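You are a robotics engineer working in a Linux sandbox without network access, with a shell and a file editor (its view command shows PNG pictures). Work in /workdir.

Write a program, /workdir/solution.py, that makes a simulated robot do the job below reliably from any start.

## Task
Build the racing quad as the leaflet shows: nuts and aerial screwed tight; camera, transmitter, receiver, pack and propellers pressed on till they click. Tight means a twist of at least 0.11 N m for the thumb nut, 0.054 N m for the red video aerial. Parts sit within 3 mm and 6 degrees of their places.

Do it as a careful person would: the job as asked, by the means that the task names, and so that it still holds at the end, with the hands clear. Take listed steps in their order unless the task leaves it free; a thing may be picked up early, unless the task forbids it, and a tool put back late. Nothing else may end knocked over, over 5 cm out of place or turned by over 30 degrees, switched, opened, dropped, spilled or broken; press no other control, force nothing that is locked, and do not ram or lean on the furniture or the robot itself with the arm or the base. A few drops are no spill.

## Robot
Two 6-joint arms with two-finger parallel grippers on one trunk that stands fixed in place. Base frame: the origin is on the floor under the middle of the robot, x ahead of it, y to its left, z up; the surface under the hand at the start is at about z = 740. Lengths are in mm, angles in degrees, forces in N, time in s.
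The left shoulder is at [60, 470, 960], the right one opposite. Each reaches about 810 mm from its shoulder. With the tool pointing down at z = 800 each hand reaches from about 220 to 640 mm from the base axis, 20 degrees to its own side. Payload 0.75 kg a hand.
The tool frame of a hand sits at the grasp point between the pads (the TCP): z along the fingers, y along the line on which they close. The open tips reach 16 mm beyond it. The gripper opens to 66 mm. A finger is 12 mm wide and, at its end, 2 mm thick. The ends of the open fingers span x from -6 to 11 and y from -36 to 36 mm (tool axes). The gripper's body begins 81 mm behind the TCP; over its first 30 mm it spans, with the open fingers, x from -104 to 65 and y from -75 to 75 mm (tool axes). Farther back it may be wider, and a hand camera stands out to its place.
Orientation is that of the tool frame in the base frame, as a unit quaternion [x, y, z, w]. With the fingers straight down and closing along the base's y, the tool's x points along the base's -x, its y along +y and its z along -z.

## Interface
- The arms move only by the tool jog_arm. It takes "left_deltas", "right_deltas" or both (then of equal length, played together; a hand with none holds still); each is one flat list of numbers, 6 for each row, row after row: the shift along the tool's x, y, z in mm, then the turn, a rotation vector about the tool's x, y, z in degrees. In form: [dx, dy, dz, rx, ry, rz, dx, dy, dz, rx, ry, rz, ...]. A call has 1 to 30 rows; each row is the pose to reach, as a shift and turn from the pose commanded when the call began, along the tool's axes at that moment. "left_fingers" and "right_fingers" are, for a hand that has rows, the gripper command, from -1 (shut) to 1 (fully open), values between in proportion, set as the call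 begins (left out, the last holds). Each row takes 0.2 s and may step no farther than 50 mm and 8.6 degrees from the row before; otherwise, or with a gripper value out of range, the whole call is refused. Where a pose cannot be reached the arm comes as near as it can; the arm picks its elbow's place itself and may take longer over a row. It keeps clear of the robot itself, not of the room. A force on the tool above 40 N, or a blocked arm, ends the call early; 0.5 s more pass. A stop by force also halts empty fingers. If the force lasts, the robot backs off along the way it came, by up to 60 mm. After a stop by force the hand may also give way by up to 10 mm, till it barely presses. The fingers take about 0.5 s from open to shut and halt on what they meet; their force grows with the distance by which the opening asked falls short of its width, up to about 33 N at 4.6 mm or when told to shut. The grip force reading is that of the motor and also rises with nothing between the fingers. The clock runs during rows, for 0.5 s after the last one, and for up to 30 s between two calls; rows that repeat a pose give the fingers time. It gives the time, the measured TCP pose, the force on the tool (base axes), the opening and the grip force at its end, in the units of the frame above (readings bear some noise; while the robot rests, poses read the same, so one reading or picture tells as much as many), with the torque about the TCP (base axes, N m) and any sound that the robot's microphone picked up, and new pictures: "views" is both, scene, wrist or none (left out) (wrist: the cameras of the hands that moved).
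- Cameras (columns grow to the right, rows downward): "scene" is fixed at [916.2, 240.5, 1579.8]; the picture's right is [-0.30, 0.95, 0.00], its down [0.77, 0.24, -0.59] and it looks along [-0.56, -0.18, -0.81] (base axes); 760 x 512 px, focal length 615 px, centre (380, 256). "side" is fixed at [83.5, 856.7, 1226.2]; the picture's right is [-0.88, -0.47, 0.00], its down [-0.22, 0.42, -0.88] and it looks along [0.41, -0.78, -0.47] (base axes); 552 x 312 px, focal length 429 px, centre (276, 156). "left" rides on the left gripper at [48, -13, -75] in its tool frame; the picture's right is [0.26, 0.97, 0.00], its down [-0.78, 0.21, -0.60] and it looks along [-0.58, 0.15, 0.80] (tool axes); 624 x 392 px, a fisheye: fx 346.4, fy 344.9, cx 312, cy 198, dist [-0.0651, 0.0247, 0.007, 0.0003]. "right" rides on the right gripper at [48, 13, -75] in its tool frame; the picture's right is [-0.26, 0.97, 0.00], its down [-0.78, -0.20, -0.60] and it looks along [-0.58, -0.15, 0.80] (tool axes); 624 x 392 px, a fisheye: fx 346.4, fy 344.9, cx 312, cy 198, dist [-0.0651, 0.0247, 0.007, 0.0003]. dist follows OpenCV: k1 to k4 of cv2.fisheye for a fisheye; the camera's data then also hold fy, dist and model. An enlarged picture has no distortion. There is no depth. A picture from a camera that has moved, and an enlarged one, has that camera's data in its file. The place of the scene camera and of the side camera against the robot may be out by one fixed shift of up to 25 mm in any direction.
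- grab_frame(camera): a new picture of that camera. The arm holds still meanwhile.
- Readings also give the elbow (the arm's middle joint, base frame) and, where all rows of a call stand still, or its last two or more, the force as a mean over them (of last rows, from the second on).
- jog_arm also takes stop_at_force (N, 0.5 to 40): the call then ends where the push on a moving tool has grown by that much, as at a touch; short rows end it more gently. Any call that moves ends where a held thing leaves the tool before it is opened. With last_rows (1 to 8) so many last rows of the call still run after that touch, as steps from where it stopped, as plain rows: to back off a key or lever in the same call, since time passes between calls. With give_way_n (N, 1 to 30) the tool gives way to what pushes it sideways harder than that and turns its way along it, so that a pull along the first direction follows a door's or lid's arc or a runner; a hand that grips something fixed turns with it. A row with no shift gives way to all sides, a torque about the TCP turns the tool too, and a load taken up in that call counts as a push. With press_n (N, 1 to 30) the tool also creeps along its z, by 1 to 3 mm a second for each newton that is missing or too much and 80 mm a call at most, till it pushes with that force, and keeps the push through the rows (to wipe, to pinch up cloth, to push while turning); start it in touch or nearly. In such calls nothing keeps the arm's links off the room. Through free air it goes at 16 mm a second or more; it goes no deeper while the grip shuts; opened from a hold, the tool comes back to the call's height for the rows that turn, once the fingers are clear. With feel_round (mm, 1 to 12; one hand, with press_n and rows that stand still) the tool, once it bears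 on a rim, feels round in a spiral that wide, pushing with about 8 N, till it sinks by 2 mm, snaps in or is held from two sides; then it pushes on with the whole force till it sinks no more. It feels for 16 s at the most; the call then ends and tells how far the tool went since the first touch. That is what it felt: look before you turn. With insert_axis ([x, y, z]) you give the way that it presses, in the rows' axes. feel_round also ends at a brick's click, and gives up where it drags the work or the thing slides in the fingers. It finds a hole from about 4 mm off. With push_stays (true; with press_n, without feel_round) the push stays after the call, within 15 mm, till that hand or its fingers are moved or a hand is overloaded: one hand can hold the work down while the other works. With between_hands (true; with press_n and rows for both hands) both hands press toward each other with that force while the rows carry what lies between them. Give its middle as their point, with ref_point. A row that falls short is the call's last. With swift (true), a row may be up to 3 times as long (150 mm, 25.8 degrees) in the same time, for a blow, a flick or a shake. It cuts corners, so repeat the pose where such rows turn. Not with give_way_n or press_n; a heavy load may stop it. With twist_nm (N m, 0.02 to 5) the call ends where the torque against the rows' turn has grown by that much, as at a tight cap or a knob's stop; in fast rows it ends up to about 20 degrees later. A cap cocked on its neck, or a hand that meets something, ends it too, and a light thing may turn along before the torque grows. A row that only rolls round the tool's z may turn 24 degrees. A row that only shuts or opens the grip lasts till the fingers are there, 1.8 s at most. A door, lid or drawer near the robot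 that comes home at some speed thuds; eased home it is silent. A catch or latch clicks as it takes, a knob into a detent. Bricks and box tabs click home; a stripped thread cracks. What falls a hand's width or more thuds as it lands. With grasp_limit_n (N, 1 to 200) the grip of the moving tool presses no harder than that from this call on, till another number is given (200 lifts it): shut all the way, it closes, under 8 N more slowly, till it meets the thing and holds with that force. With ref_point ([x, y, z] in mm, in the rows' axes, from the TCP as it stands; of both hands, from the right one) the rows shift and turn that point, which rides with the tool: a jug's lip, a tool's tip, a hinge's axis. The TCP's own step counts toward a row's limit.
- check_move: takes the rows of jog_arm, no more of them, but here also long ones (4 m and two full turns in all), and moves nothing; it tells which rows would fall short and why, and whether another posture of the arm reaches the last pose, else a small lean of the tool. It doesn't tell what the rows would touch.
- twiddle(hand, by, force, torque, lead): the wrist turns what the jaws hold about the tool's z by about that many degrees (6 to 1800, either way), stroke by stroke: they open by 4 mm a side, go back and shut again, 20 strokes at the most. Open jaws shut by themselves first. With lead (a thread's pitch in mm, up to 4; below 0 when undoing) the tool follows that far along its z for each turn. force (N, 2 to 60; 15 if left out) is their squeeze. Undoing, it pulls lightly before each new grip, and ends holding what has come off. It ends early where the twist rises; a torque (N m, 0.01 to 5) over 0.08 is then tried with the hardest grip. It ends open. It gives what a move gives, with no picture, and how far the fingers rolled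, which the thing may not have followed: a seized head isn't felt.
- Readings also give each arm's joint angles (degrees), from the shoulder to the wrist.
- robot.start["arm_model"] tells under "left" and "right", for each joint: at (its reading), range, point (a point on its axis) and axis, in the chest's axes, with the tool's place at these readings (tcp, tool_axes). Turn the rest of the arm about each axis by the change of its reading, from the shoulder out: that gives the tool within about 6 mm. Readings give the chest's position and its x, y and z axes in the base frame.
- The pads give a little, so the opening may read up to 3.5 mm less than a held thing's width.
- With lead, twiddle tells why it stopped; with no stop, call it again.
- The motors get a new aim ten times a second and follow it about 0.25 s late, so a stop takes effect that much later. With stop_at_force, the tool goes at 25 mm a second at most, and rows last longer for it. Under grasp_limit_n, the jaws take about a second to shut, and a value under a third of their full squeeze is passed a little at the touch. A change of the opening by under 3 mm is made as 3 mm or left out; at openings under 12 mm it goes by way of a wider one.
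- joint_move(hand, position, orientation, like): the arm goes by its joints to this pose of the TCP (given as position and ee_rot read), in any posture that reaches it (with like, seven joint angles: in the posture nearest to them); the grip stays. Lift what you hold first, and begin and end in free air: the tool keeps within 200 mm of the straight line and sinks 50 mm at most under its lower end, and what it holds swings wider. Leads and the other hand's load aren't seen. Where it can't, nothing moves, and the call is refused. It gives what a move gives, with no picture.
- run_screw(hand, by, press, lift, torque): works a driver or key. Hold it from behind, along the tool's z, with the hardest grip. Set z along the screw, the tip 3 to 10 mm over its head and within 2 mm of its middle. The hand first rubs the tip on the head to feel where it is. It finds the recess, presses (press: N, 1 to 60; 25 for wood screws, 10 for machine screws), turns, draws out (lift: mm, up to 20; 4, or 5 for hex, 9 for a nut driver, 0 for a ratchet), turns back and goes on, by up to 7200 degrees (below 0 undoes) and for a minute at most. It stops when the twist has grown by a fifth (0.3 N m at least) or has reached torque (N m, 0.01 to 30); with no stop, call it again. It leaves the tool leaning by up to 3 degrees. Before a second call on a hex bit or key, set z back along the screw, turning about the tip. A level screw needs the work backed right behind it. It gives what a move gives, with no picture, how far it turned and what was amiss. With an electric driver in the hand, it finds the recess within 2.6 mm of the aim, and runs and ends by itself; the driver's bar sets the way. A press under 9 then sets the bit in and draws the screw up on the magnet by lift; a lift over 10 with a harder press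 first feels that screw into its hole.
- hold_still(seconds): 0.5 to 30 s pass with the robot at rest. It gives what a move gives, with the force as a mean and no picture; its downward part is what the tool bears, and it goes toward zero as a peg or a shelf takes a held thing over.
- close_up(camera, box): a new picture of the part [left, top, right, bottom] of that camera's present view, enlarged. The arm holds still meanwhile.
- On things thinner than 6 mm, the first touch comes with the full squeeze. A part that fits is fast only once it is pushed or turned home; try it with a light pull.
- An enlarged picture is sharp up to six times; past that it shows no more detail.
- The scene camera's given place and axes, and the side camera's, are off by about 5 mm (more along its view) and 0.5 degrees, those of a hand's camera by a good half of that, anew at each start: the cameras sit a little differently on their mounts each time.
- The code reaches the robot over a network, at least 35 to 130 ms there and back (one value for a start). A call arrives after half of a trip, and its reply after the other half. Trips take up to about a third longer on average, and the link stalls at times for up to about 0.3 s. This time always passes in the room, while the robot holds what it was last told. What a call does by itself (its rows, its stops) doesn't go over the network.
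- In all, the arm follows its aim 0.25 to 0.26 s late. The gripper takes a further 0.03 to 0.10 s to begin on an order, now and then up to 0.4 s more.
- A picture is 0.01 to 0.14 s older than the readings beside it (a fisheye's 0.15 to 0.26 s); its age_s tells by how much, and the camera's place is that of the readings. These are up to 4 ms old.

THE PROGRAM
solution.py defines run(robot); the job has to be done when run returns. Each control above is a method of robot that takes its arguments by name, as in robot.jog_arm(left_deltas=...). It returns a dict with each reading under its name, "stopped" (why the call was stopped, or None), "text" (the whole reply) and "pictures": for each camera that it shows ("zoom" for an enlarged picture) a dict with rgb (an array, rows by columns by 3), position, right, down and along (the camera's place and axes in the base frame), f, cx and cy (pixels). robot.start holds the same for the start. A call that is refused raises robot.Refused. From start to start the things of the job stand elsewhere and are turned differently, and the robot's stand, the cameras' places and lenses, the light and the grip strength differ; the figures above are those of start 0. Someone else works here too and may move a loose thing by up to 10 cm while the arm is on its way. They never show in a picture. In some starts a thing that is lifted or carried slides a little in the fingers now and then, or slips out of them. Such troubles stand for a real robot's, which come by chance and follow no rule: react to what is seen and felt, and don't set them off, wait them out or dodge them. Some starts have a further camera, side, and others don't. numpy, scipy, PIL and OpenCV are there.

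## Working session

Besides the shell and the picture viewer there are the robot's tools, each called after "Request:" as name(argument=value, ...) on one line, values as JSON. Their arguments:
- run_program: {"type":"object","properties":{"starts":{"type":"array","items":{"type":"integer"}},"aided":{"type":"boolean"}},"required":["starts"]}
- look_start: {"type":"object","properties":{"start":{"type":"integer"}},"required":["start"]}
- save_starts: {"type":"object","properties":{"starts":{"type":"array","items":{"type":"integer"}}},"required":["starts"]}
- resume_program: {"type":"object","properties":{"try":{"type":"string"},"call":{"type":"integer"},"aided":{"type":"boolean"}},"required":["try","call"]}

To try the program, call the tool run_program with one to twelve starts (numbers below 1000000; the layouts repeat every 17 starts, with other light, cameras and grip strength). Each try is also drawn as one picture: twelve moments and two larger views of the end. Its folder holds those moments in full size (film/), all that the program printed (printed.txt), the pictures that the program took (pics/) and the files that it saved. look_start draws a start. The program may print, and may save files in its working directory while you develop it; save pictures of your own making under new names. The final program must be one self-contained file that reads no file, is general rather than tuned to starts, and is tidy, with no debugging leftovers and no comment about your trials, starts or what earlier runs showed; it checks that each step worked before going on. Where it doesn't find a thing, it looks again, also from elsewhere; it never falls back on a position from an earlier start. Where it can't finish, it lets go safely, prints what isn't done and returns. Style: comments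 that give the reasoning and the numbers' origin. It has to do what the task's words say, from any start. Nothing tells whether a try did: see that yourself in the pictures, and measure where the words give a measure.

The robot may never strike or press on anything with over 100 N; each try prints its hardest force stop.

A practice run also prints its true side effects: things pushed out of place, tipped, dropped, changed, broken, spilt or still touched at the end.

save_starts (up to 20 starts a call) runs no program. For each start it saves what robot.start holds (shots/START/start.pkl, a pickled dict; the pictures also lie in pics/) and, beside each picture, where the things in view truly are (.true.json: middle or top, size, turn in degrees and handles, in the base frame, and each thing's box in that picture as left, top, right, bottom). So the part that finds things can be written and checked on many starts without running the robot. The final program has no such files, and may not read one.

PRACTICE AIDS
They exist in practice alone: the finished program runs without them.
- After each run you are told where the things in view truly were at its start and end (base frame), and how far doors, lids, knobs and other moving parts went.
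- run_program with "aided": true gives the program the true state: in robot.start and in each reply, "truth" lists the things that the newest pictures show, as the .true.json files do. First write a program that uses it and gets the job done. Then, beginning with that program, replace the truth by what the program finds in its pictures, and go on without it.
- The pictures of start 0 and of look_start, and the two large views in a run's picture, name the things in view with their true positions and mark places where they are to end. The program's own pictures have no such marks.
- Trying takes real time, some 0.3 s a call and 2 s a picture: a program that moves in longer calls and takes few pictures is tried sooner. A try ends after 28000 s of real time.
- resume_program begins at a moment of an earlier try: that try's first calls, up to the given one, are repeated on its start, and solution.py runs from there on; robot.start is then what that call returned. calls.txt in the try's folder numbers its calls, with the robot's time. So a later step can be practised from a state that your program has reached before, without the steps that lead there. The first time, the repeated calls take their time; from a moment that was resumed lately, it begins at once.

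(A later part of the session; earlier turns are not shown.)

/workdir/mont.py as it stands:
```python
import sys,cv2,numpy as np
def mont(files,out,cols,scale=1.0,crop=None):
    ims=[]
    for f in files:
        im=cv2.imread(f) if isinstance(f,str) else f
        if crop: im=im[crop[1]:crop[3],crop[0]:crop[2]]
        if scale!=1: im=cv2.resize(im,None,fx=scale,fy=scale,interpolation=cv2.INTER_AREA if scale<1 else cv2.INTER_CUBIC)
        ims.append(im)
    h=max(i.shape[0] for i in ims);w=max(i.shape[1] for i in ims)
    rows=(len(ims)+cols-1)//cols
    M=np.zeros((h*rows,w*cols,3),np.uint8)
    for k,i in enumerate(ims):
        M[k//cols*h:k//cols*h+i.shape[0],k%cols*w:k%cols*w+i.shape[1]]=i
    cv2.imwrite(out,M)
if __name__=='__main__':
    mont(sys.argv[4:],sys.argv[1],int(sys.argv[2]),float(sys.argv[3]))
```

```bash
cd /workdir && cat src/a_geom.py src/b_shape.py src/c_models.py
```

```text
import itertools

import cv2
import numpy as np
from scipy.spatial.transform import Rotation

cv2.setNumThreads(1)

# ============================================================================
# Geometry.  A pose is a 4 x 4 matrix; lengths are mm, angles degrees unless a
# name says otherwise.
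# ============================================================================
X, Y, Z = np.eye(3)
EYE = np.eye(4)
SIGNS = list(itertools.product((-1, 1), repeat=2))


def unit(v):
    v = np.asarray(v, float)
    return v / (np.linalg.norm(v, axis=-1, keepdims=True) + 1e-12)


def norm(v):
    return float(np.linalg.norm(v))


def exp_rot(radians):
    return cv2.Rodrigues(np.asarray(radians, float))[0]


def log_rot(R):
    """The rotation vector of R, in radians."""
    return Rotation.from_matrix(R).as_rotvec()


def rot(axis, degrees):
    return exp_rot(unit(axis) * np.radians(degrees))


def angle(a, b):
    return float(np.degrees(np.arccos(np.clip(unit(a) @ unit(b), -1, 1))))


def turn_of(R):
    return float(np.degrees(np.arccos(np.clip((np.trace(R[:3, :3]) - 1) / 2, -1, 1))))


def align(a, b):
    """The smallest rotation that takes the direction a to the direction b."""
    axis = np.cross(a, b)
    if norm(axis) < 1e-9:
        axis = np.cross(a, X if abs(unit(a)[0]) < 0.9 else Y)
    return rot(axis, angle(a, b))


def heading(v):
    return float(np.degrees(np.arctan2(v[1], v[0])))


def pose(R=None, p=(0, 0, 0)):
    T = np.eye(4)
    if R is not None:
        T[:3, :3] = R
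    T[:3, 3] = p
    return T


def shift(*p):
    return pose(None, p if len(p) == 3 else p[0])


def about(point, R):
    """The rotation R about a point, as a pose."""
    return pose(R, point - R @ point)


def inv(T):
    return pose(T[:3, :3].T, -T[:3, :3].T @ T[:3, 3])


def apply(T, points):
    return np.asarray(points, float) @ T[:3, :3].T + T[:3, 3]


def between(A, B, share):
    """The pose that lies this share of the way from A to B."""
    R = A[:3, :3] @ exp_rot(share * log_rot(A[:3, :3].T @ B[:3, :3]))
    return pose(R, A[:3, 3] + share * (B[:3, 3] - A[:3, 3]))


# ============================================================================
# Shapes.  Every thing is a union of convex solids with flat marks on them.
# One description serves to find a thing, to measure it and to keep clear of it.
# ============================================================================
# Hue, its tolerance, then the ranges of saturation and of brightness (as a
# share of the mat's), wide enough for shadow on one side and glare on the other.
COLOURS = {
    "red": (358, 13, 0.28, 2, 0.12, 9),
    "orange": (22, 9, 0.58, 2, 0.2, 9),
    "yellow": (48, 11, 0.5, 2, 0.3, 9),
    "gold": (43, 12, 0.62, 2, 0.2, 9),
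    "green": (135, 35, 0.25, 2, 0.15, 9),
    "blue": (218, 16, 0.42, 2, 0.25, 9),
    "purple": (282, 22, 0.25, 2, 0.15, 9),
    "wood": (36, 10, 0.2, 0.66, 0.3, 9),
    "cream": (40, 35, 0.05, 0.33, 0.6, 9),
    "white": (0, 999, -1, 0.17, 1.0, 9),
    "pale": (0, 999, -1, 0.3, 0.3, 9),
    "steel": (0, 999, -1, 0.36, 0.1, 9),
    "carbon": (0, 999, -1, 0.45, -1, 0.8),
    "black": (0, 999, -1, 2, -1, 0.55),
    "any": (0, 999, -1, 2, -1, 9),
}
COLOUR_INDEX = {name: i for i, name in enumerate(COLOURS)}
COLOUR_TABLE = np.array(list(COLOURS.values()), np.float32)
TELLING = np.array([name not in ("pale", "steel", "any") for name in COLOURS])
MOST_FACES = 26


def disc(radius, x=0.0, y=0.0, corners=None):
    corners = corners or (24 if radius > 5 else 16 if radius > 1.9 else 12)
    a = np.arange(corners) * 2 * np.pi / corners
    return np.c_[x + radius * np.cos(a), y + radius * np.sin(a)]


def rect(x0, x1, y0, y1, radius=0.0):
    """A rectangle, anticlockwise, its corners rounded by the radius."""
    (x0, x1), (y0, y1) = sorted((x0, x1)), sorted((y0, y1))
    r = radius
    corners = [(x1 - r, y1 - r), (x0 + r, y1 - r), (x0 + r, y0 + r), (x1 - r, y0 + r)]
    steps = np.radians([0, 30, 60, 90] if r else [0])
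    return np.array([(x + r * np.cos(a + k * np.pi / 2), y + r * np.sin(a + k * np.pi / 2))
                     for k, (x, y) in enumerate(corners) for a in steps])


class Solid:
    """The convex body between two outlines of like form at two heights."""

    def __init__(self, colour, low, z0, z1, high=None, at=EYE, bevel=0.0, side=None):
        high = low if high is None else high
        n = len(low)
        V = apply(at, np.r_[np.c_[low, np.full(n, z0)], np.c_[high, np.full(n, z1)]])
        i, j = np.arange(n), np.roll(np.arange(n), -1)
        sides = unit(np.cross(V[n + j] - V[i], V[n + i] - V[j]))
        self.normals = np.r_[sides, [-at[:3, 2]], [at[:3, 2]]]
        offsets = -(V @ self.normals.T).max(0)
        self.planes = np.c_[self.normals, offsets]
        self.vertices, self.bevel = V, bevel
        self.faces = [(a, b, n + b, n + a) for a, b in zip(i, j)] + [tuple(i), tuple(n + i)]
        self.colours = [COLOUR_INDEX[side or colour]] * n + [COLOUR_INDEX[colour]] * 2
        # Each edge: its two ends and the two faces that meet in it.
        self.edges = np.r_[np.c_[i, j, i, np.full(n, n)], np.c_[n + i, n + j, i, np.full(n, n + 1)],
                           np.c_[j, n + j, i, j]]


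def rod(colour, radius, z0, z1, x=0.0, y=0.0, top=None, **more):
    low = disc(radius, x, y)
    return Solid(colour, low, z0, z1, disc(top or radius, x, y, len(low)), **more)


class Mark:
    """A print or an opening in a face that looks along the z of 'at'."""

    def __init__(self, colour, outline, z, at=EYE):
        self.colour, self.outline = COLOUR_INDEX[colour], np.asarray(outline, np.float32)
        self.at = at @ shift(0, 0, z)

    def covers(self, points):
        local = apply(inv(self.at), points)
        return np.array([abs(z) < 0.05 and cv2.pointPolygonTest(self.outline, (x, y), False) >= 0
                         for x, y, z in local.tolist()], bool)


class Shape:
    """Solids and marks, with points spread along their edges and over their faces."""

    def __init__(self, items, step=1.2):
        self.solids = [s for s in items if isinstance(s, Solid)]
        self.marks = [m for m in items if isinstance(m, Mark)]
        self.vertices = np.concatenate([s.vertices for s in self.solids])
        low, high = self.vertices.min(0), self.vertices.max(0)
        self.centre, self.radius = (low + high) / 2, norm(high - low) / 2
        self.planes = np.array([np.r_[s.planes, s.planes[[0] * (MOST_FACES - len(s.planes))]]
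                                for s in self.solids], np.float32)
        self.middles = np.array([s.vertices.mean(0) for s in self.solids])
        self.radii = np.array([np.linalg.norm(s.vertices - s.vertices.mean(0), axis=1).max()
                               for s in self.solids])
        self._sample_edges(step)
        self._sample_faces(1.7 * step)

    def edge_table(self):
        """A row for each edge: ends, face normals, outward way, colours, bevel."""
        rows = []
        for s in self.solids:
            a, b, f, g = s.edges.T
            colours = np.array(s.colours)
            rows.append(np.c_[s.vertices[a], s.vertices[b], s.normals[f], s.normals[g],
                              unit(s.normals[f] + s.normals[g]), colours[f], colours[g],
                              np.full(len(a), s.bevel)])
        for m in self.marks:
            a = apply(m.at, np.c_[m.outline, np.zeros(len(m.outline))])
            b, up = np.roll(a, -1, 0), np.tile(m.at[:3, 2], (len(a), 1))
            rows.append(np.c_[a, b, up, up, unit(np.cross(b - a, up)),
                              np.tile([m.colour, m.colour, 0], (len(a), 1))])
        return np.concatenate(rows)

    def _sample_edges(self, step):
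        table = self.edge_table()
        lengths = np.linalg.norm(table[:, 3:6] - table[:, :3], axis=1)
        counts = np.ceil(lengths / step).astype(int)
        row = np.repeat(np.arange(len(table)), counts)
        share = np.concatenate([(np.arange(n) + 0.5) / n for n in counts])
        t = table[row]
        points = t[:, :3] + share[:, None] * (t[:, 3:6] - t[:, :3])
        n1, n2 = t[:, 6:9], t[:, 9:12]
        bend = (n1 * n2).sum(1)
        # An edge is none where it is buried, or where a face of like colour runs on.
        square = (np.abs(bend) < 0.3)[:, None]
        gone = self.depth(points + 0.1 * (n1 + n2)) < 0
        for a, b, colour in ((n1, n2, t[:, 15]), (n2, n1, t[:, 16])):
            depths = self.depths(points + np.where(square, 0.2 * (b - a), 0.1 * (a + b)))
            alike = np.array([s.colours[-1] for s in self.solids]) == colour[:, None]
            gone |= ((depths < 0) & alike).any(1) & (self.depth(points + 0.2 * (a + b)) > 0) \
                & (self.depth(points + 0.2 * (a - b)) > 0)
        keep = np.random.default_rng(0).permutation(np.nonzero(~gone)[0])
        t = t[keep]
        self.edge_row, self.edge_share, self.edge_points = row[keep], share[keep], points[keep]
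        self.edge_along, self.edge_out = unit(t[:, 3:6] - t[:, :3]), t[:, 12:15]
        self.edge_normals = np.stack([t[:, 6:9], t[:, 9:12]])
        self.edge_colours, self.edge_bevel = t[:, 15:17].T.astype(int), t[:, 17]
        self.edge_length = (lengths / counts)[row[keep]]
        self.edge_printed = bend[keep] > 0.9999
        self.edge_sharp = bend[keep] < 0.8

    def _sample_faces(self, step):
        rng, points, normals, colours = np.random.default_rng(0), [], [], []
        for s in self.solids:
            for face, normal, colour in zip(s.faces, s.normals, s.colours):
                v = s.vertices[list(face)]
                a, b = v[1:-1] - v[0], v[2:] - v[0]
                areas = np.linalg.norm(np.cross(a, b), axis=1) / 2
                count = int(areas.sum() / step ** 2 + rng.random())
                k = rng.choice(len(areas), count, p=areas / areas.sum())
                u = np.sort(rng.random((count, 2)), axis=1)
                points.append(v[0] + u[:, :1] * a[k] + (u[:, 1:] - u[:, :1]) * b[k])
                normals += [normal] * count
                colours += [colour] * count
        points, normals, colours = np.concatenate(points), np.array(normals), np.array(colours)
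        for m in self.marks:
            colours[m.covers(points)] = m.colour
        keep = rng.permutation(np.nonzero(self.depth(points + 0.1 * normals) > 0)[0])
        self.face_points, self.face_normals = points[keep], normals[keep]
        self.face_colours, self.face_area = colours[keep], step ** 2

    def depths(self, points):
        """How far each point lies outside each solid, at the least (below 0: inside)."""
        gap = np.linalg.norm(points[:, None] - self.middles, axis=2) - self.radii
        i, k = np.nonzero(gap < 12)
        planes = self.planes[k]
        exact = (np.einsum("nfc,nc->nf", planes[..., :3], points[i]) + planes[..., 3]).max(1)
        gap[i, k] = np.maximum(exact, gap[i, k])
        return gap

    def depth(self, points):
        return self.depths(points).min(1)

    def hides(self, points, eye, margin=-0.12):
        """Which points the solids, grown by the margin, hide from an eye."""
        way = eye - points
        to_middle = self.middles - eye
        along = unit(-way) @ to_middle.T
        near = (to_middle ** 2).sum(1) - along ** 2 < (self.radii + abs(margin)) ** 2
        i, k = np.nonzero(near)
        planes = self.planes[k]
        start = np.einsum("nfc,nc->nf", planes[..., :3], points[i].astype(np.float32))
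        rate = np.einsum("nfc,nc->nf", planes[..., :3], way[i].astype(np.float32))
        t = -(start + planes[..., 3] - margin) / np.where(np.abs(rate) < 1e-6, 1e-6, rate)
        enter = np.where(rate <= -1e-6, t, 0).max(1)
        leave = np.where(rate > -1e-6, t, 1).min(1)
        hidden = np.zeros(len(points), bool)
        hidden[i[enter < leave]] = True
        return hidden


# ============================================================================
# The kit, measured from close pictures against the mat's 20 mm grid.  Each part
# is drawn as it sits in the finished quad: x to the tail, z up, z = 0 its foot.
# ============================================================================
UNDER = pose(rot(X, 180))
STACK, PEG, POST_X, POST_Y = 15.25, 28.5, 54.5, 21.0
MOTOR = 95.5


def base_plate():
    items = [Solid("carbon", rect(-82.0, 88.0, -27.0, 27.0, 5), -4.0, 0),
             Solid("carbon", rect(-35.0, 35.0, -35.0, 35.0, 5), -4.0, 0),
             Mark("any", disc(7.0), 0)]
    for s in (-1, 1):
        items += [Mark("any", rect(s * 36.5, s * 48.5, -7.01, 7.01, 3), 0),
                  Solid("wood", rect(-10.0, 10.0, s * 35.5, s * 43.5), -9, 1.0)]
    items += [Solid("wood", rect(x, x + 8, -12.0, 12.0), -9, 1.0) for x in (-90.5, 88.5)]
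    for sx, sy in SIGNS:
        for spot, height in ((15.25, 29.0), (28.5, 8.01)):
            items += [rod("steel", 1.5, 0, height, sx * spot, sy * spot),
                      rod("steel", 1.5, height, height + 3.0, sx * spot, sy * spot, top=0.6)]
        x, y = sx * 54.5, sy * 21.0
        items += [rod("red", 3.25, 0, 36.0, x, y), rod("steel", 2.0, 36.0, 49.0, x, y),
                  rod("steel", 2.0, 49.0, 51.0, x, y, top=1.2)]
        for middle, a, b, high in ((-67.5, 9.8, 9.81, 8.0), (73.5, 11.3, 12.3, 8.02)):
            x, y = middle + sx * a, sy * b
            items += [Solid("orange", rect(x, x + sx * 2.4, y - sy * 4.2, y + sy * 2.4), 0, high),
                      Solid("orange", rect(x - sx * 4.2, x + sx * 2.4, y, y + sy * 2.4), 0, high)]
    return Shape(items, 1.5)


def motor_arm():
    """x runs from the inner hole to the motor."""
    x = 95.5
    return Shape([
        Solid("white", rect(-6.5, x, -6.51, 6.51, 2), 0, 5.0, side="pale"),
        rod("white", 14.0, 0, 5.0, x, side="pale"),
        Solid("black", rect(28.5, x, -2.2, 2.2), 5.0, 6.4),
        Solid("black", rect(44.5, 54.5, -6.9, 6.9), -0.3, 7.0),
        rod("orange", 7.0001, -9.0, 0, x, top=9.01),
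        rod("black", 11.0, 5.0, 8.0, x), rod("steel", 12.5, 8.0, 16.0, x),
        rod("red", 12.51, 16.0, 20.0, x), rod("steel", 2.0, 20.0, 28.0, x),
        rod("steel", 2.0, 28.0, 30.0, x, top=0.8),
    ] + [Mark("black", disc(2.21, hole), z, at) for hole in (0, 18.7)
         for z, at in ((5.0, EYE), (0, UNDER))])


def grommets(height):
    return [item for sx, sy in SIGNS for item in (
        rod("black", 4.0, 0, height, sx * STACK, sy * STACK),
        Mark("black", disc(2.2, sx * STACK, sy * STACK), height))]


def speed_controller():
    return Shape(grommets(9.0) + [
        Solid("green", rect(-21.0, 21.0, -21.0, 21.0, 3), 3.7, 5.3),
        Solid("pale", rect(-9.01, 9.01, -21.0, 21.0), 5.3, 8.5),
        Solid("yellow", rect(19.0, 33.0, -8.0, 8.0), 1.0, 8.9, bevel=0.6)])


def flight_controller():
    arrow = [(-18.5, 0), (-12.0, -6.0), (-12.0, -2.2), (-5.5, -2.2), (-5.5, 2.2), (-12.0, 2.2),
             (-12.0, 6.0)]
    return Shape(grommets(9.0) + [
        Solid("blue", rect(-21.0, 21.0, -21.0, 21.0, 3), 3.7, 5.3),
        Solid("black", rect(-2.0, 10.0, -6.01, 6.01), 5.3, 6.5), Mark("white", arrow, 5.3)
    ] + [Solid("white", rect(-8.0, 8.0, s * 15.0, s * 21.01), 5.3, 8.9, side="pale")
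         for s in (-1, 1)])


def nose_camera():
    return Shape([Solid("red", rect(-9.5, 9.5, -9.51, 9.51), 0, 24.0, bevel=1),
                  rod("black", 6.5, 9.5, 18.5, at=pose(rot(Y, -90), (0, 0, 15.0)), bevel=0.5)], 0.8)


def transmitter():
    return Shape([
        Solid("steel", rect(-11.0, 11.0, -12.0, 12.0), 0, 14.0, bevel=0.5),
        Solid("gold", disc(4.6, 5.0, 0, 6), 14.0, 17.0), rod("gold", 3.0, 17.0, 25.5, 5.0),
        rod("gold", 3.0, 25.5, 27.0, 5.0, top=2.0)
    ] + [Solid("steel", rect(-10.0, -3.01, k * 4.0 - 0.7, k * 4.0 + 0.7), 14.0, 16.0)
         for k in (-2.5001, -3 / 2, -1 / 2, 1 / 2, 3 / 2, 2.5001)], 0.8)


def top_plate():
    return Shape([
        Solid("white", rect(-62.0, 63.0, -28.0, 28.0, 5), 0, 3.0, side="pale"),
        Solid("orange", rect(-54.0, -46.0, -4.0, 4.0), 3.0, 8.0, bevel=0.6),
        Solid("orange", rect(-34.0, -31.0, -9.0, 9.0), 3.0, 12.0, bevel=0.6),
        Solid("orange", rect(40.0, 43.0, -9.0, 9.0), 3.0, 12.0, bevel=0.6),
        Mark("any", rect(42.0, 56.0, -8.01, 8.01, 3), 3.0)
    ] + [Solid("orange", rect(-19.0, 29.0, s * 17.5, s * 20.5), 3.0, 12.0, bevel=0.6) for s in (-1, 1)]
        + [Mark("any", disc(2.3, sx * 54.5, sy * 21.0), z, at) for sx, sy in SIGNS
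           for z, at in ((3.0, EYE), (0, UNDER))], 1.5)


def thumb_nut():
    return Shape([rod("gold", 6.9, 0, 11.0), Mark("black", disc(2.2), 11.0),
                  Mark("black", disc(2.2), 0, UNDER)], 0.6)


def race_pack():
    return Shape([
        Solid("yellow", rect(-35.0, 35.0, -17.0, 17.0), 0, 26.0, bevel=2),
        Solid("black", rect(35.0, 45.0, -7.0, 7.0), 12.0, 20.0, bevel=0.6)
    ] + [Mark("black", rect(s * 21.5, s * 27.5, -15, 15), 26.0) for s in (-1, 1)], 1.3)


def receiver():
    return Shape([Solid("white", rect(-11.0, 11.0, -11.0, 11.0), 0, 9.0, bevel=1, side="pale"),
                  Solid("cream", rect(-10.0, 10.0, -10.0, 10.0), 9.0, 13.0, bevel=0.6),
                  Mark("pale", disc(5.0), 13.0)], 0.8)


def aerial():
    return Shape([rod("gold", 5.5, 0, 12.0), rod("gold", 5.5, 12.0, 14.0, top=3.5),
                  rod("black", 2.2, 14.0, 54.0), rod("red", 9.0, 54.0, 70.0),
                  rod("red", 9.0, 70.0, 74.0, top=5.51)], 1)


def propeller(colour, pitch):
    """The blades lie along y; each is near enough a flat leaf, pitched about its length."""
    leaf = np.array([(3.0, 6), (6.0, 20.0), (6.5, 30.0), (4.5, 42.0), (1.0, 50.0)])
    leaf = np.r_[leaf, leaf[::-1] * (-1, 1)]
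    blades = [Solid(colour, leaf, -0.4, 0.4, at=pose(rot(Z, a) @ rot(Y, pitch * 18.0), (0, 0, 4.0)))
              for a in (0, 180)]
    return Shape([rod(colour, 6.3, 0, 8.0), Mark("black", disc(2.0), 8.0)] + blades, 1)


def finger():
    """The finger on the tool's +y side, with its pad in the plane y = 0."""
    return Shape([Solid("black", rect(-20.0, 24.0, 0, 18.0), -25, 16, rect(-4.0, 7.0, 0, 2.0))], 1)
```

```bash
cd /workdir && cat src/d_vision.py dev/lib.py dev/dims.py
```

```text
# ============================================================================
# Pictures, and fitting shapes to them.
# ============================================================================
def likeness(hsv, colour):
    """How well pixels fit the colours of these indices, from 0 to 1."""
    hue, wide, s0, s1, v0, v1 = np.moveaxis(COLOUR_TABLE[colour], -1, 0)
    off = np.abs((hsv[..., 0] - hue + 180) % 360 - 180)
    s, v = hsv[..., 1], hsv[..., 2]
    least = np.minimum((wide - off) / 8, np.minimum(s - s0, s1 - s) / 0.12)
    return np.clip(0.5 + np.minimum(least, np.minimum(v - v0, v1 - v) / 0.2), 0, 1)


def lookup(image, pixels):
    flat = np.ascontiguousarray(pixels, np.float32).reshape(-1, 2)
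    padded = np.resize(flat, (-(-len(flat) // 1000), 1000, 2))
    values = cv2.remap(image, padded, None, cv2.INTER_LINEAR, borderMode=cv2.BORDER_REPLICATE)
    return values.reshape(-1, *image.shape[2:])[:len(flat)].reshape(*pixels.shape[:-1], *image.shape[2:])


class Picture:
    """An enlarged picture (so free of distortion) and the pose of its camera."""

    def __init__(self, data, camera, grey=None):
        self.rgb, self.camera = np.asarray(data["rgb"], np.uint8), camera
        self.f, self.middle = data["f"], np.array([data["cx"], data["cy"]])
        self.size = np.array(self.rgb.shape[1::-1])
        self.blockers = []
        self.grey = self._mat_colour(grey)
        self.forget()

    def forget(self):
        self._hsv, self._slopes = None, {}

    def _mat_colour(self, last):
        """The mat is the largest pale, nearly grey area; it sets the white balance."""
        small = cv2.resize(self.rgb, (78, 78), interpolation=cv2.INTER_AREA).reshape(-1, 3) + 1.0
        hue = small / small.mean(1, keepdims=True)
        like = (small.mean(1) > 90) & (np.abs(hue - (0.96, 1.0, 1.04)).max(1) < 0.14)
        if last is not None:
            like &= np.abs(hue - last / last.mean()).max(1) < 0.05
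        if like.mean() < 0.1:
            return np.array([165.0, 172.0, 178.0]) if last is None else last
        return np.median(small[like], axis=0)

    @property
    def hsv(self):
        """Hue, saturation and brightness, scaled so that the mat is as blue-grey as it is."""
        if self._hsv is None:
            gain = (np.array([0.94, 0.98, 1.0]) / self.grey).astype(np.float32)
            self._hsv = cv2.GaussianBlur(self.rgb.astype(np.float32), (0, 0), 0.8) * gain
        return self._hsv

    def colour_at(self, pixels):
        rgb = lookup(self.hsv, pixels)
        return cv2.cvtColor(rgb.reshape(-1, 1, 3), cv2.COLOR_RGB2HSV).reshape(rgb.shape)

    def slopes(self, blur):
        """The products of the colour slopes, as shares of the brightness around."""
        if blur not in self._slopes:
            smooth = cv2.GaussianBlur(self.rgb.astype(np.float32), (0, 0), blur)
            level = cv2.blur(smooth.mean(2), (int(6 * blur) | 1,) * 2) + 30
            dx, dy = (cv2.Sobel(smooth, cv2.CV_32F, k, 1 - k) for k in (1, 0))
            sums = np.dstack([np.einsum("ijk,ijk->ij", a, b) for a, b in ((dx, dx), (dx, dy), (dy, dy))])
            self._slopes[blur] = sums * (((blur + 0.8) * 0.18 / level) ** 2)[..., None]
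        return self._slopes[blur]

    def edge_strength(self, pixels, normals, blur):
        """The step of colour across lines with these normals, less that along them."""
        xx, xy, yy = np.moveaxis(lookup(self.slopes(blur), pixels), -1, 0)
        nx, ny = normals[..., 0], normals[..., 1]
        across = xx * nx * nx + 2 * xy * nx * ny + yy * ny * ny
        return np.sqrt(np.maximum(across - 3 * (xx + yy - across), 0))

    def project(self, points):
        """Pixels and depths of points of the world."""
        local = (points - self.camera[:3, 3]) @ self.camera[:3, :3]
        return self.middle + self.f * local[..., :2] / np.maximum(local[..., 2:], 1), local[..., 2]

    def rays(self, pixels):
        flat = (np.asarray(pixels, float) - self.middle) / self.f
        return np.concatenate([flat, np.ones_like(flat[..., :1])], -1) @ self.camera[:3, :3].T

    def on_level(self, pixels, z):
        rays, eye = self.rays(pixels), self.camera[:3, 3]
        return eye + rays * ((z - eye[2]) / np.minimum(rays[..., 2], -1e-3))[..., None]

    def inside(self, pixels, margin=3):
        return ((pixels > margin) & (pixels < self.size - 1 - margin)).all(-1)

    def shows(self, points, others=()):
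        """Which points lie in the picture with neither the fingers nor other things before them."""
        pixels, depths = self.project(points)
        seen = self.inside(pixels) & (depths > 20)
        for shape, T, margin in [(s, self.camera @ T, m) for s, T, m in self.blockers] \
                + [(s, T, 0.0) for s, T in others]:
            back = inv(T)
            eye = apply(back, self.camera[:3, 3])
            local = apply(back, points[seen])
            seen[seen] = ~shape.hides(local + (margin + 0.5) * unit(eye - local), eye, margin)
        return seen


def outline(shape, T, picture, others=(), most=600, only=None):
    """The shape's edge points that the picture should show, and what is known of each."""
    eye = apply(inv(T), picture.camera[:3, 3])
    facing = np.einsum("knc,nc->kn", shape.edge_normals, unit(eye - shape.edge_points))
    front = facing > 0
    rim = front[0] != front[1]
    wanted = rim | (facing.min(0) > 0.15) & (shape.edge_sharp | shape.edge_printed)
    index = np.nonzero(wanted if only is None else wanted & only)[0]
    index = index[picture.inside(picture.project(apply(T, shape.edge_points[index]))[0])]
    share = min(1.0, 1.6 * most / max(len(index), 1))
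    index = index[:int(1.6 * most)]
    points = shape.edge_points[index]
    index = index[~shape.hides(points, eye)]
    points, along, out = shape.edge_points[index], shape.edge_along[index], shape.edge_out[index]
    # A rounded edge shows its rim where the line of sight grazes it.
    graze = unit(np.cross(along, eye - points))
    graze *= np.where((graze * out).sum(1) < 0, -1, 1)[:, None]
    bulge = np.where(rim[index, None], graze, out)
    points = apply(T, points + shape.edge_bevel[index, None] * (bulge - 2 ** 0.5 * out))
    seen = picture.shows(points, others)
    index, points = index[seen], points[seen]
    normals = graze[seen] @ T[:3, :3].T
    pixels, depths = picture.project(points)
    across = normals @ picture.camera[:3, :2]
    stretch = picture.f / depths / np.maximum(np.linalg.norm(across, axis=1), 1e-6)
    foreshortening = np.linalg.norm(np.cross(along[seen], unit(eye - shape.edge_points[index])), axis=1)
    face = np.argmax(facing[:, index], axis=0)
    return dict(index=index, points=points, normals=normals, pixels=pixels, across=unit(across),
                scale=stretch, length=shape.edge_length[index] * foreshortening / share,
                colour=shape.edge_colours[face, index], crease=~(rim | shape.edge_printed)[index])


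def edges_near(picture, line, reach):
    """Up to four edges of the picture across each outline point: offsets in mm and merits."""
    scale = float(np.median(line["scale"]))
    pixels = float(np.clip(reach * scale, 3, 90))
    blur = 1.0 if pixels < 16 else 2.0
    steps = np.arange(-int(pixels / blur) - 1, int(pixels / blur) + 2) * blur
    across = line["across"][:, None]
    strength = picture.edge_strength(line["pixels"][:, None] + steps[:, None] * across, across, blur)
    before, here, after = strength[:, :-2], strength[:, 1:-1], strength[:, 2:]
    peaks = np.where((here > before) & (here >= after), here, 0)
    best = np.argsort(-peaks / (1 + np.abs(steps[1:-1]) / pixels), axis=1)[:, :4]
    before, here, after, peaks = (np.take_along_axis(a, best, 1) for a in (before, here, after, peaks))
    offset = steps[1:-1][best] + blur * np.clip(
        0.5 * (before - after) / np.minimum(before - 2 * here + after, -1e-9), -0.5, 0.5)
    # An edge is the likelier ours, the more its inner side has our colour and its outer has not.
    aside = np.clip(0.6 * scale, 2, 4)
    colour = line["colour"][:, None]
    inner, outer = (likeness(picture.colour_at(
        line["pixels"][:, None] + (offset + d)[..., None] * across), colour) for d in (-aside, aside))
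    rim = TELLING[colour] & ~line["crease"][:, None]
    merit = peaks ** 2 / (peaks ** 2 + 0.07 ** 2) * (0.2 + 0.8 * inner) * (1 - 0.4 * outer * rim)
    return offset / line["scale"][:, None], merit


class Fit:
    """A fitted pose, how well its edges and colours agree, and how sure it is."""

    def __init__(self, T, edges=0.0, length=0.0, colours=0.0, area=0.0, information=None):
        self.T, self.edges, self.length = T, edges, length
        self.colours, self.area, self.information = colours, area, information

    @property
    def score(self):
        """The evidence for the pose: agreeing edge length and area count, the rest counts against."""
        return self.length * (self.edges - 0.3) + 0.15 * self.area * (self.colours - 0.55)


def belief(turn, move, R=None):
    """The information of a pose known to these degrees and mm about and along the axes R."""
    R = np.eye(3) if R is None else R
    information = np.zeros((6, 6))
    information[:3, :3] = R @ np.diag(np.radians(np.ones(3) * turn) ** -2.0) @ R.T
    information[3:, 3:] = R @ np.diag((np.ones(3) * move) ** -2.0) @ R.T
    return information


def edge_equations(picture, line, offset, merit, centre, step, width):
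    """Weights and residuals of the edges once the pose has made a step (turn, move)."""
    J = np.c_[np.cross(line["points"] - centre, line["normals"]), line["normals"]]
    miss = offset - (J @ step)[:, None]
    pull = merit * np.exp(-0.5 * (miss / width) ** 2)
    pull /= pull.sum(1, keepdims=True) + 0.25
    # Errors of the model and of the edge run on along some 8 mm, so count that as one reading.
    noise = np.hypot(0.12, 0.5 / line["scale"]) + 0.15 * width + 0.15 * line["crease"]
    weight = pull * (line["length"] / 8 / noise ** 2)[:, None]
    return J, weight.sum(1), (weight * offset).sum(1)


def fit(shape, T, pictures, prior, reach=4.0, others=(), most=500, only=None, finest=0.0):
    """Move the shape from T, held back by the prior, till its edges lie on those of the pictures.

    It looks 'reach' mm to either side at first, and half as far in each further round.
    """
    first, anchor = T, apply(T, shape.centre)
    information = prior
    while True:
        centre = apply(T, shape.centre)
        lines = [(p, outline(shape, T, p, others, most, only)) for p in pictures]
        lines = [(p, line, *edges_near(p, line, reach)) for p, line in lines if len(line["index"]) > 5]
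        if not lines:
            return Fit(T, information=prior)
        pixel = 1 / max(np.median(line["scale"]) for _, line, _, _ in lines)
        least = max(0.25, 0.9 * pixel, finest)
        gone = np.r_[log_rot(T[:3, :3] @ first[:3, :3].T), centre - anchor]
        step = np.zeros(6)
        for width in np.maximum(reach * np.array([0.6, 0.5, 0.4, 0.33, 0.27, 0.22, 0.2]), least):
            information, pull = prior.copy(), -prior @ gone
            for p, line, offset, merit in lines:
                J, weight, target = edge_equations(p, line, offset, merit, centre, step, width)
                information += J.T @ (J * weight[:, None])
                pull += J.T @ target
            step = np.linalg.solve(information, pull)
        T = shift(step[3:]) @ about(centre, exp_rot(step[:3])) @ T
        if reach <= 3.2 * least:
            return judge(shape, T, pictures, others, most, only, information)
        reach = max(reach / 2, 3 * least)


def judge(shape, T, pictures, others=(), most=500, only=None, information=None):
    """How much of the shape's outline and colour the pictures bear out at this pose."""
    length = found = area = agreeing = 0.0
    for picture in pictures:
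        line = outline(shape, T, picture, others, most, only)
        if len(line["index"]) <= 5:
            continue
        width = max(0.35, 0.9 / np.median(line["scale"]))
        offset, merit = edges_near(picture, line, 2.5 * width)
        support = np.minimum(1.5 * merit, 1) * np.exp(-0.5 * (offset / width) ** 2)
        weight = line["length"] * np.where(line["crease"], 0.5, 1)
        length, found = length + weight.sum(), found + weight @ support.max(1)
        eye = apply(inv(T), picture.camera[:3, 3])
        points, colours = shape.face_points[:most], shape.face_colours[:most]
        facing = (shape.face_normals[:most] * unit(eye - points)).sum(1)
        seen = (facing > 0.1) & TELLING[colours]
        seen[seen] = ~shape.hides(points[seen], eye)
        seen[seen] = picture.shows(apply(T, points[seen]), others)
        if seen.any():
            like = likeness(picture.colour_at(picture.project(apply(T, points[seen]))[0]), colours[seen])
            weight = facing[seen] * shape.face_area * len(shape.face_points) / len(points)
            area, agreeing = area + weight.sum(), agreeing + weight @ like
    return Fit(T, found / max(length, 1e-6), length, agreeing / max(area, 1e-6), area, information)


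import os,sys,glob,pickle,json,time
os.environ['OMP_NUM_THREADS']='1';os.environ['OPENBLAS_NUM_THREADS']='1'
sys.path.insert(0,'/workdir');sys.path.insert(0,'/workdir/dev')
for _f in sorted(glob.glob('/workdir/src/*.py')): exec(compile(open(_f).read(),_f,'exec'))
np.set_printoptions(precision=2,suppress=True,linewidth=200)
from mont import mont
def draw(pic,items,others=(),im=None,crop=None,size=None):
    """items: [(shape,T)] -> BGR picture with outline points (green found, red not)"""
    im=pic.rgb[:,:,::-1].copy() if im is None else im;allp=[]
    for sh,T in items:
        l=outline(sh,T,pic,others,900)
        if len(l['index'])<6: continue
        w=max(.35,.9/np.median(l['scale']));o,m=edges_near(pic,l,2.5*w);s=(np.minimum(1.5*m,1)*np.exp(-.5*(o/w)**2)).max(1)
        for p,k in zip(l['pixels'],s): cv2.circle(im,(int(p[0]*16),int(p[1]*16)),14,(0,255,0) if k>.4 else (255,0,255),-1,cv2.LINE_AA,4)
        allp.append(l['pixels'])
    if crop and allp:
        P=np.concatenate(allp);c=(P.min(0)+P.max(0))/2;h=min(311,(P.max(0)-P.min(0)).max()/2+15);c=np.clip(c,h,623-h)
        im=im[int(c[1]-h):int(c[1]+h),int(c[0]-h):int(c[0]+h)]
    if size: im=cv2.resize(im,(size,size),interpolation=cv2.INTER_AREA if im.shape[0]>size else cv2.INTER_CUBIC)
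    return im
def err(A,B): return np.r_[np.degrees(log_rot(A[:3,:3]@B[:3,:3].T)),A[:3,3]-B[:3,3]]
exec(open('/workdir/dev/lib.py').read())
import ast,re
V0=pickle.load(open('dev/views0.pkl','rb'));V3=pickle.load(open('dev/views3.pkl','rb'))
def pics(V,idx): return [Picture(V[i],pose(V[i]['R'],V[i]['c'])) for i in idx if V[i]]
def place(shape,R,centre): return pose(R,np.array(centre)-R@shape.centre)
Rz=lambda a:rot(Z,a)
SETS={
'base_plate':[(pics(V0,[0,1,2,3,4,5,73,74,75,76]),None,pose(None,(480.3,100,758)))],
'motor_arm':[(pics(V0,range(12,18)),Rz(3)@rot(Y,-5),(392,291,765)),(pics(V0,range(18,24)),Rz(-90),(446,396,768)),(pics(V3,range(18,24)),Rz(-90)@rot(X,-99),(290,305,750))],
'speed_controller':[(pics(V3,range(12,18)),Rz(-53+90),(505,64,753)),(pics(V0,range(36,42)),Rz(180)@rot(Y,13),(317,107,750))],
'flight_controller':[(pics(V0,range(6,12)),Rz(-171+90),(519,207,753))],
'nose_camera':[(pics(V0,range(30,36)),Rz(158+90),(308,428,752)),(pics(V3,range(24,30)),None,(329,-108,758))],
'transmitter':[(pics(V0,range(48,54)),None,(370,16,760)),(pics(V3,range(6,12)),None,(434,140,760))],
'top_plate':[(pics(V0,range(24,30)),Rz(90),(570,404,763))],
'thumb_nut':[(pics(V0,range(42,48)),Rz(0),(594,180,754.5)),(pics(V3,range(24,30)),Rz(0),(371,-120,754.5))],
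'race_pack':[(pics(V0,range(54,60)),Rz(-173+90),(523,-15,762))],
'receiver':[(pics(V3,range(0,6)),Rz(-166),(508,160,755.5))],
'aerial':[(pics(V0,range(66,72)),Rz(0),(560,-170,786))],
'propeller':[(pics(V0,range(60,66)),Rz(0),(444,-210.5,763))],
}
SRC=open('src/c_models.py').read()
def fsrc(name):
    a=SRC.index('def '+name+'(');b=SRC.index('\n\n\n',a);return SRC[a:b]
def literals(s): return sorted(set(re.findall(r'(?<![\w.])\d+\.\d+',re.sub(r'bevel=[\d.]+|, [\d.]+\)$','',s))),key=float)
def build(name,vals,light=False,extra=''):
    s=re.sub(r'(?<![\w.=])\d+\.\d+|(?<=top=)\d+\.\d+',lambda m:repr(float(vals.get(m.group(0),m.group(0)))),extra+'\n\n'+fsrc(name))
    g=dict(globals())
    if light:
        class S(Shape):
            def _sample_edges(s,step): pass
            def _sample_faces(s,step): pass
        g['Shape']=S
    exec(s,g);return g[name](*(('purple',-1) if name=='propeller' else ()))
def tune(name,sets=None,rounds=5,show=6,sig=1.5,campr=(.15,.35)):
    extra=fsrc('grommets') if 'controller' in name else ''
    keys=literals(extra+'\n'+fsrc(name));vals={k:float(k) for k in keys};sh=build(name,vals,extra=extra);S=[]
    for P,R,c in sets or SETS[name]:
        if R is None and np.shape(c)==(4,4): T=c
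        elif R is None:
            F=[fit(sh,place(sh,Rz(a)@B,c),P[:3],belief(10,3),4,most=150) for B in ([rot(Y,-90)] if name=='transmitter' else [rot(X,90),rot(X,-90)]) for a in range(0,360,30)]
            T=max(F,key=lambda f:f.score).T
        else: T=place(sh,R,c)
        T=fit(sh,T,P,belief(3,2),4).T;S.append([P,T,[T.copy() for p in P]])
    for rd in range(rounds):
        reach=(3,2,1.5,1,1,1,1)[rd];sh=build(name,vals,extra=extra);t0=sh.edge_table();D=[]
        for k in keys:
            t=build(name,{**vals,k:vals[k]+1e-4},True,extra).edge_table();D.append((t-t0)[:,:6]/1e-4 if t.shape==t0.shape else 0*t0[:,:6])
        D=np.array(D);nk=len(keys);nv=sum(len(s[0]) for s in S);N=nk+6*len(S)+6*nv
        H=np.zeros((N,N));g=np.zeros(N);H[:nk,:nk]=np.eye(nk)/sig**2;g[:nk]=[(float(k)-vals[k])/sig**2 for k in keys];o=nk+6*len(S)
        for si,(P,T,Ts) in enumerate(S):
            a=slice(nk+6*si,nk+6*si+6);H[a,a]+=belief(30,30)
            for p,Tv in zip(P,Ts):
                b=slice(o,o+6);o+=6;cen=apply(Tv,sh.centre);B=belief(*campr);e=np.r_[log_rot(Tv[:3,:3]@T[:3,:3].T),cen-apply(T,sh.centre)]
                H[a,a]+=B;H[b,b]+=B;H[a,b]-=B;H[b,a]-=B;g[a]+=B@e;g[b]-=B@e
                l=outline(sh,Tv,p,(),2000)
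                if len(l['index'])<6: continue
                off,m=edges_near(p,l,reach);J,w,tg=edge_equations(p,l,off,m,cen,np.zeros(6),max(.25,reach*.35))
                r=sh.edge_row[l['index']];u=sh.edge_share[l['index']][None,:,None];dP=(D[:,r,:3]*(1-u)+D[:,r,3:]*u)@Tv[:3,:3].T
                A=np.zeros((len(w),N));A[:,:nk]=(dP*l['normals']).sum(2).T;A[:,b]=J;H+=A.T@(A*w[:,None]);g+=A.T@tg
        x=np.linalg.solve(H,g)
        for i,k in enumerate(keys): vals[k]+=x[i]
        mv=lambda T,s:shift(s[3:])@about(apply(T,sh.centre),exp_rot(s[:3]))@T;o=nk+6*len(S)
        for si,s in enumerate(S):
            s[1]=mv(s[1],x[nk+6*si:nk+6*si+6])
            for i in range(len(s[2])): s[2][i]=mv(s[2][i],x[o:o+6]);o+=6
    sd=np.sqrt(np.diag(np.linalg.inv(H)));sh=build(name,vals,extra=extra)
    print(name,' '.join(f'{k}>{vals[k]:.2f}'+('?' if sd[i]>.3 else '') for i,k in enumerate(keys)))
    for P,T,Ts in S:
        J=[judge(sh,t,[p]) for p,t in zip(P,Ts)];print('   ',T[:3,3],T[:3,2],np.array([j.edges for j in J]),np.array([j.colours for j in J]))
    return [draw(p,[(sh,t)],crop=True,size=400) for P,T,Ts in S for p,t in zip(P,Ts)]
if __name__=='__main__':
    ims=[]
    for n in sys.argv[1:]:
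        n,k=(n.split(':')+['1,2'])[:2];I=tune(n);ims+=[I[int(i)] for i in k.split(',')]
    mont(ims,'pics/m.png',4)
```

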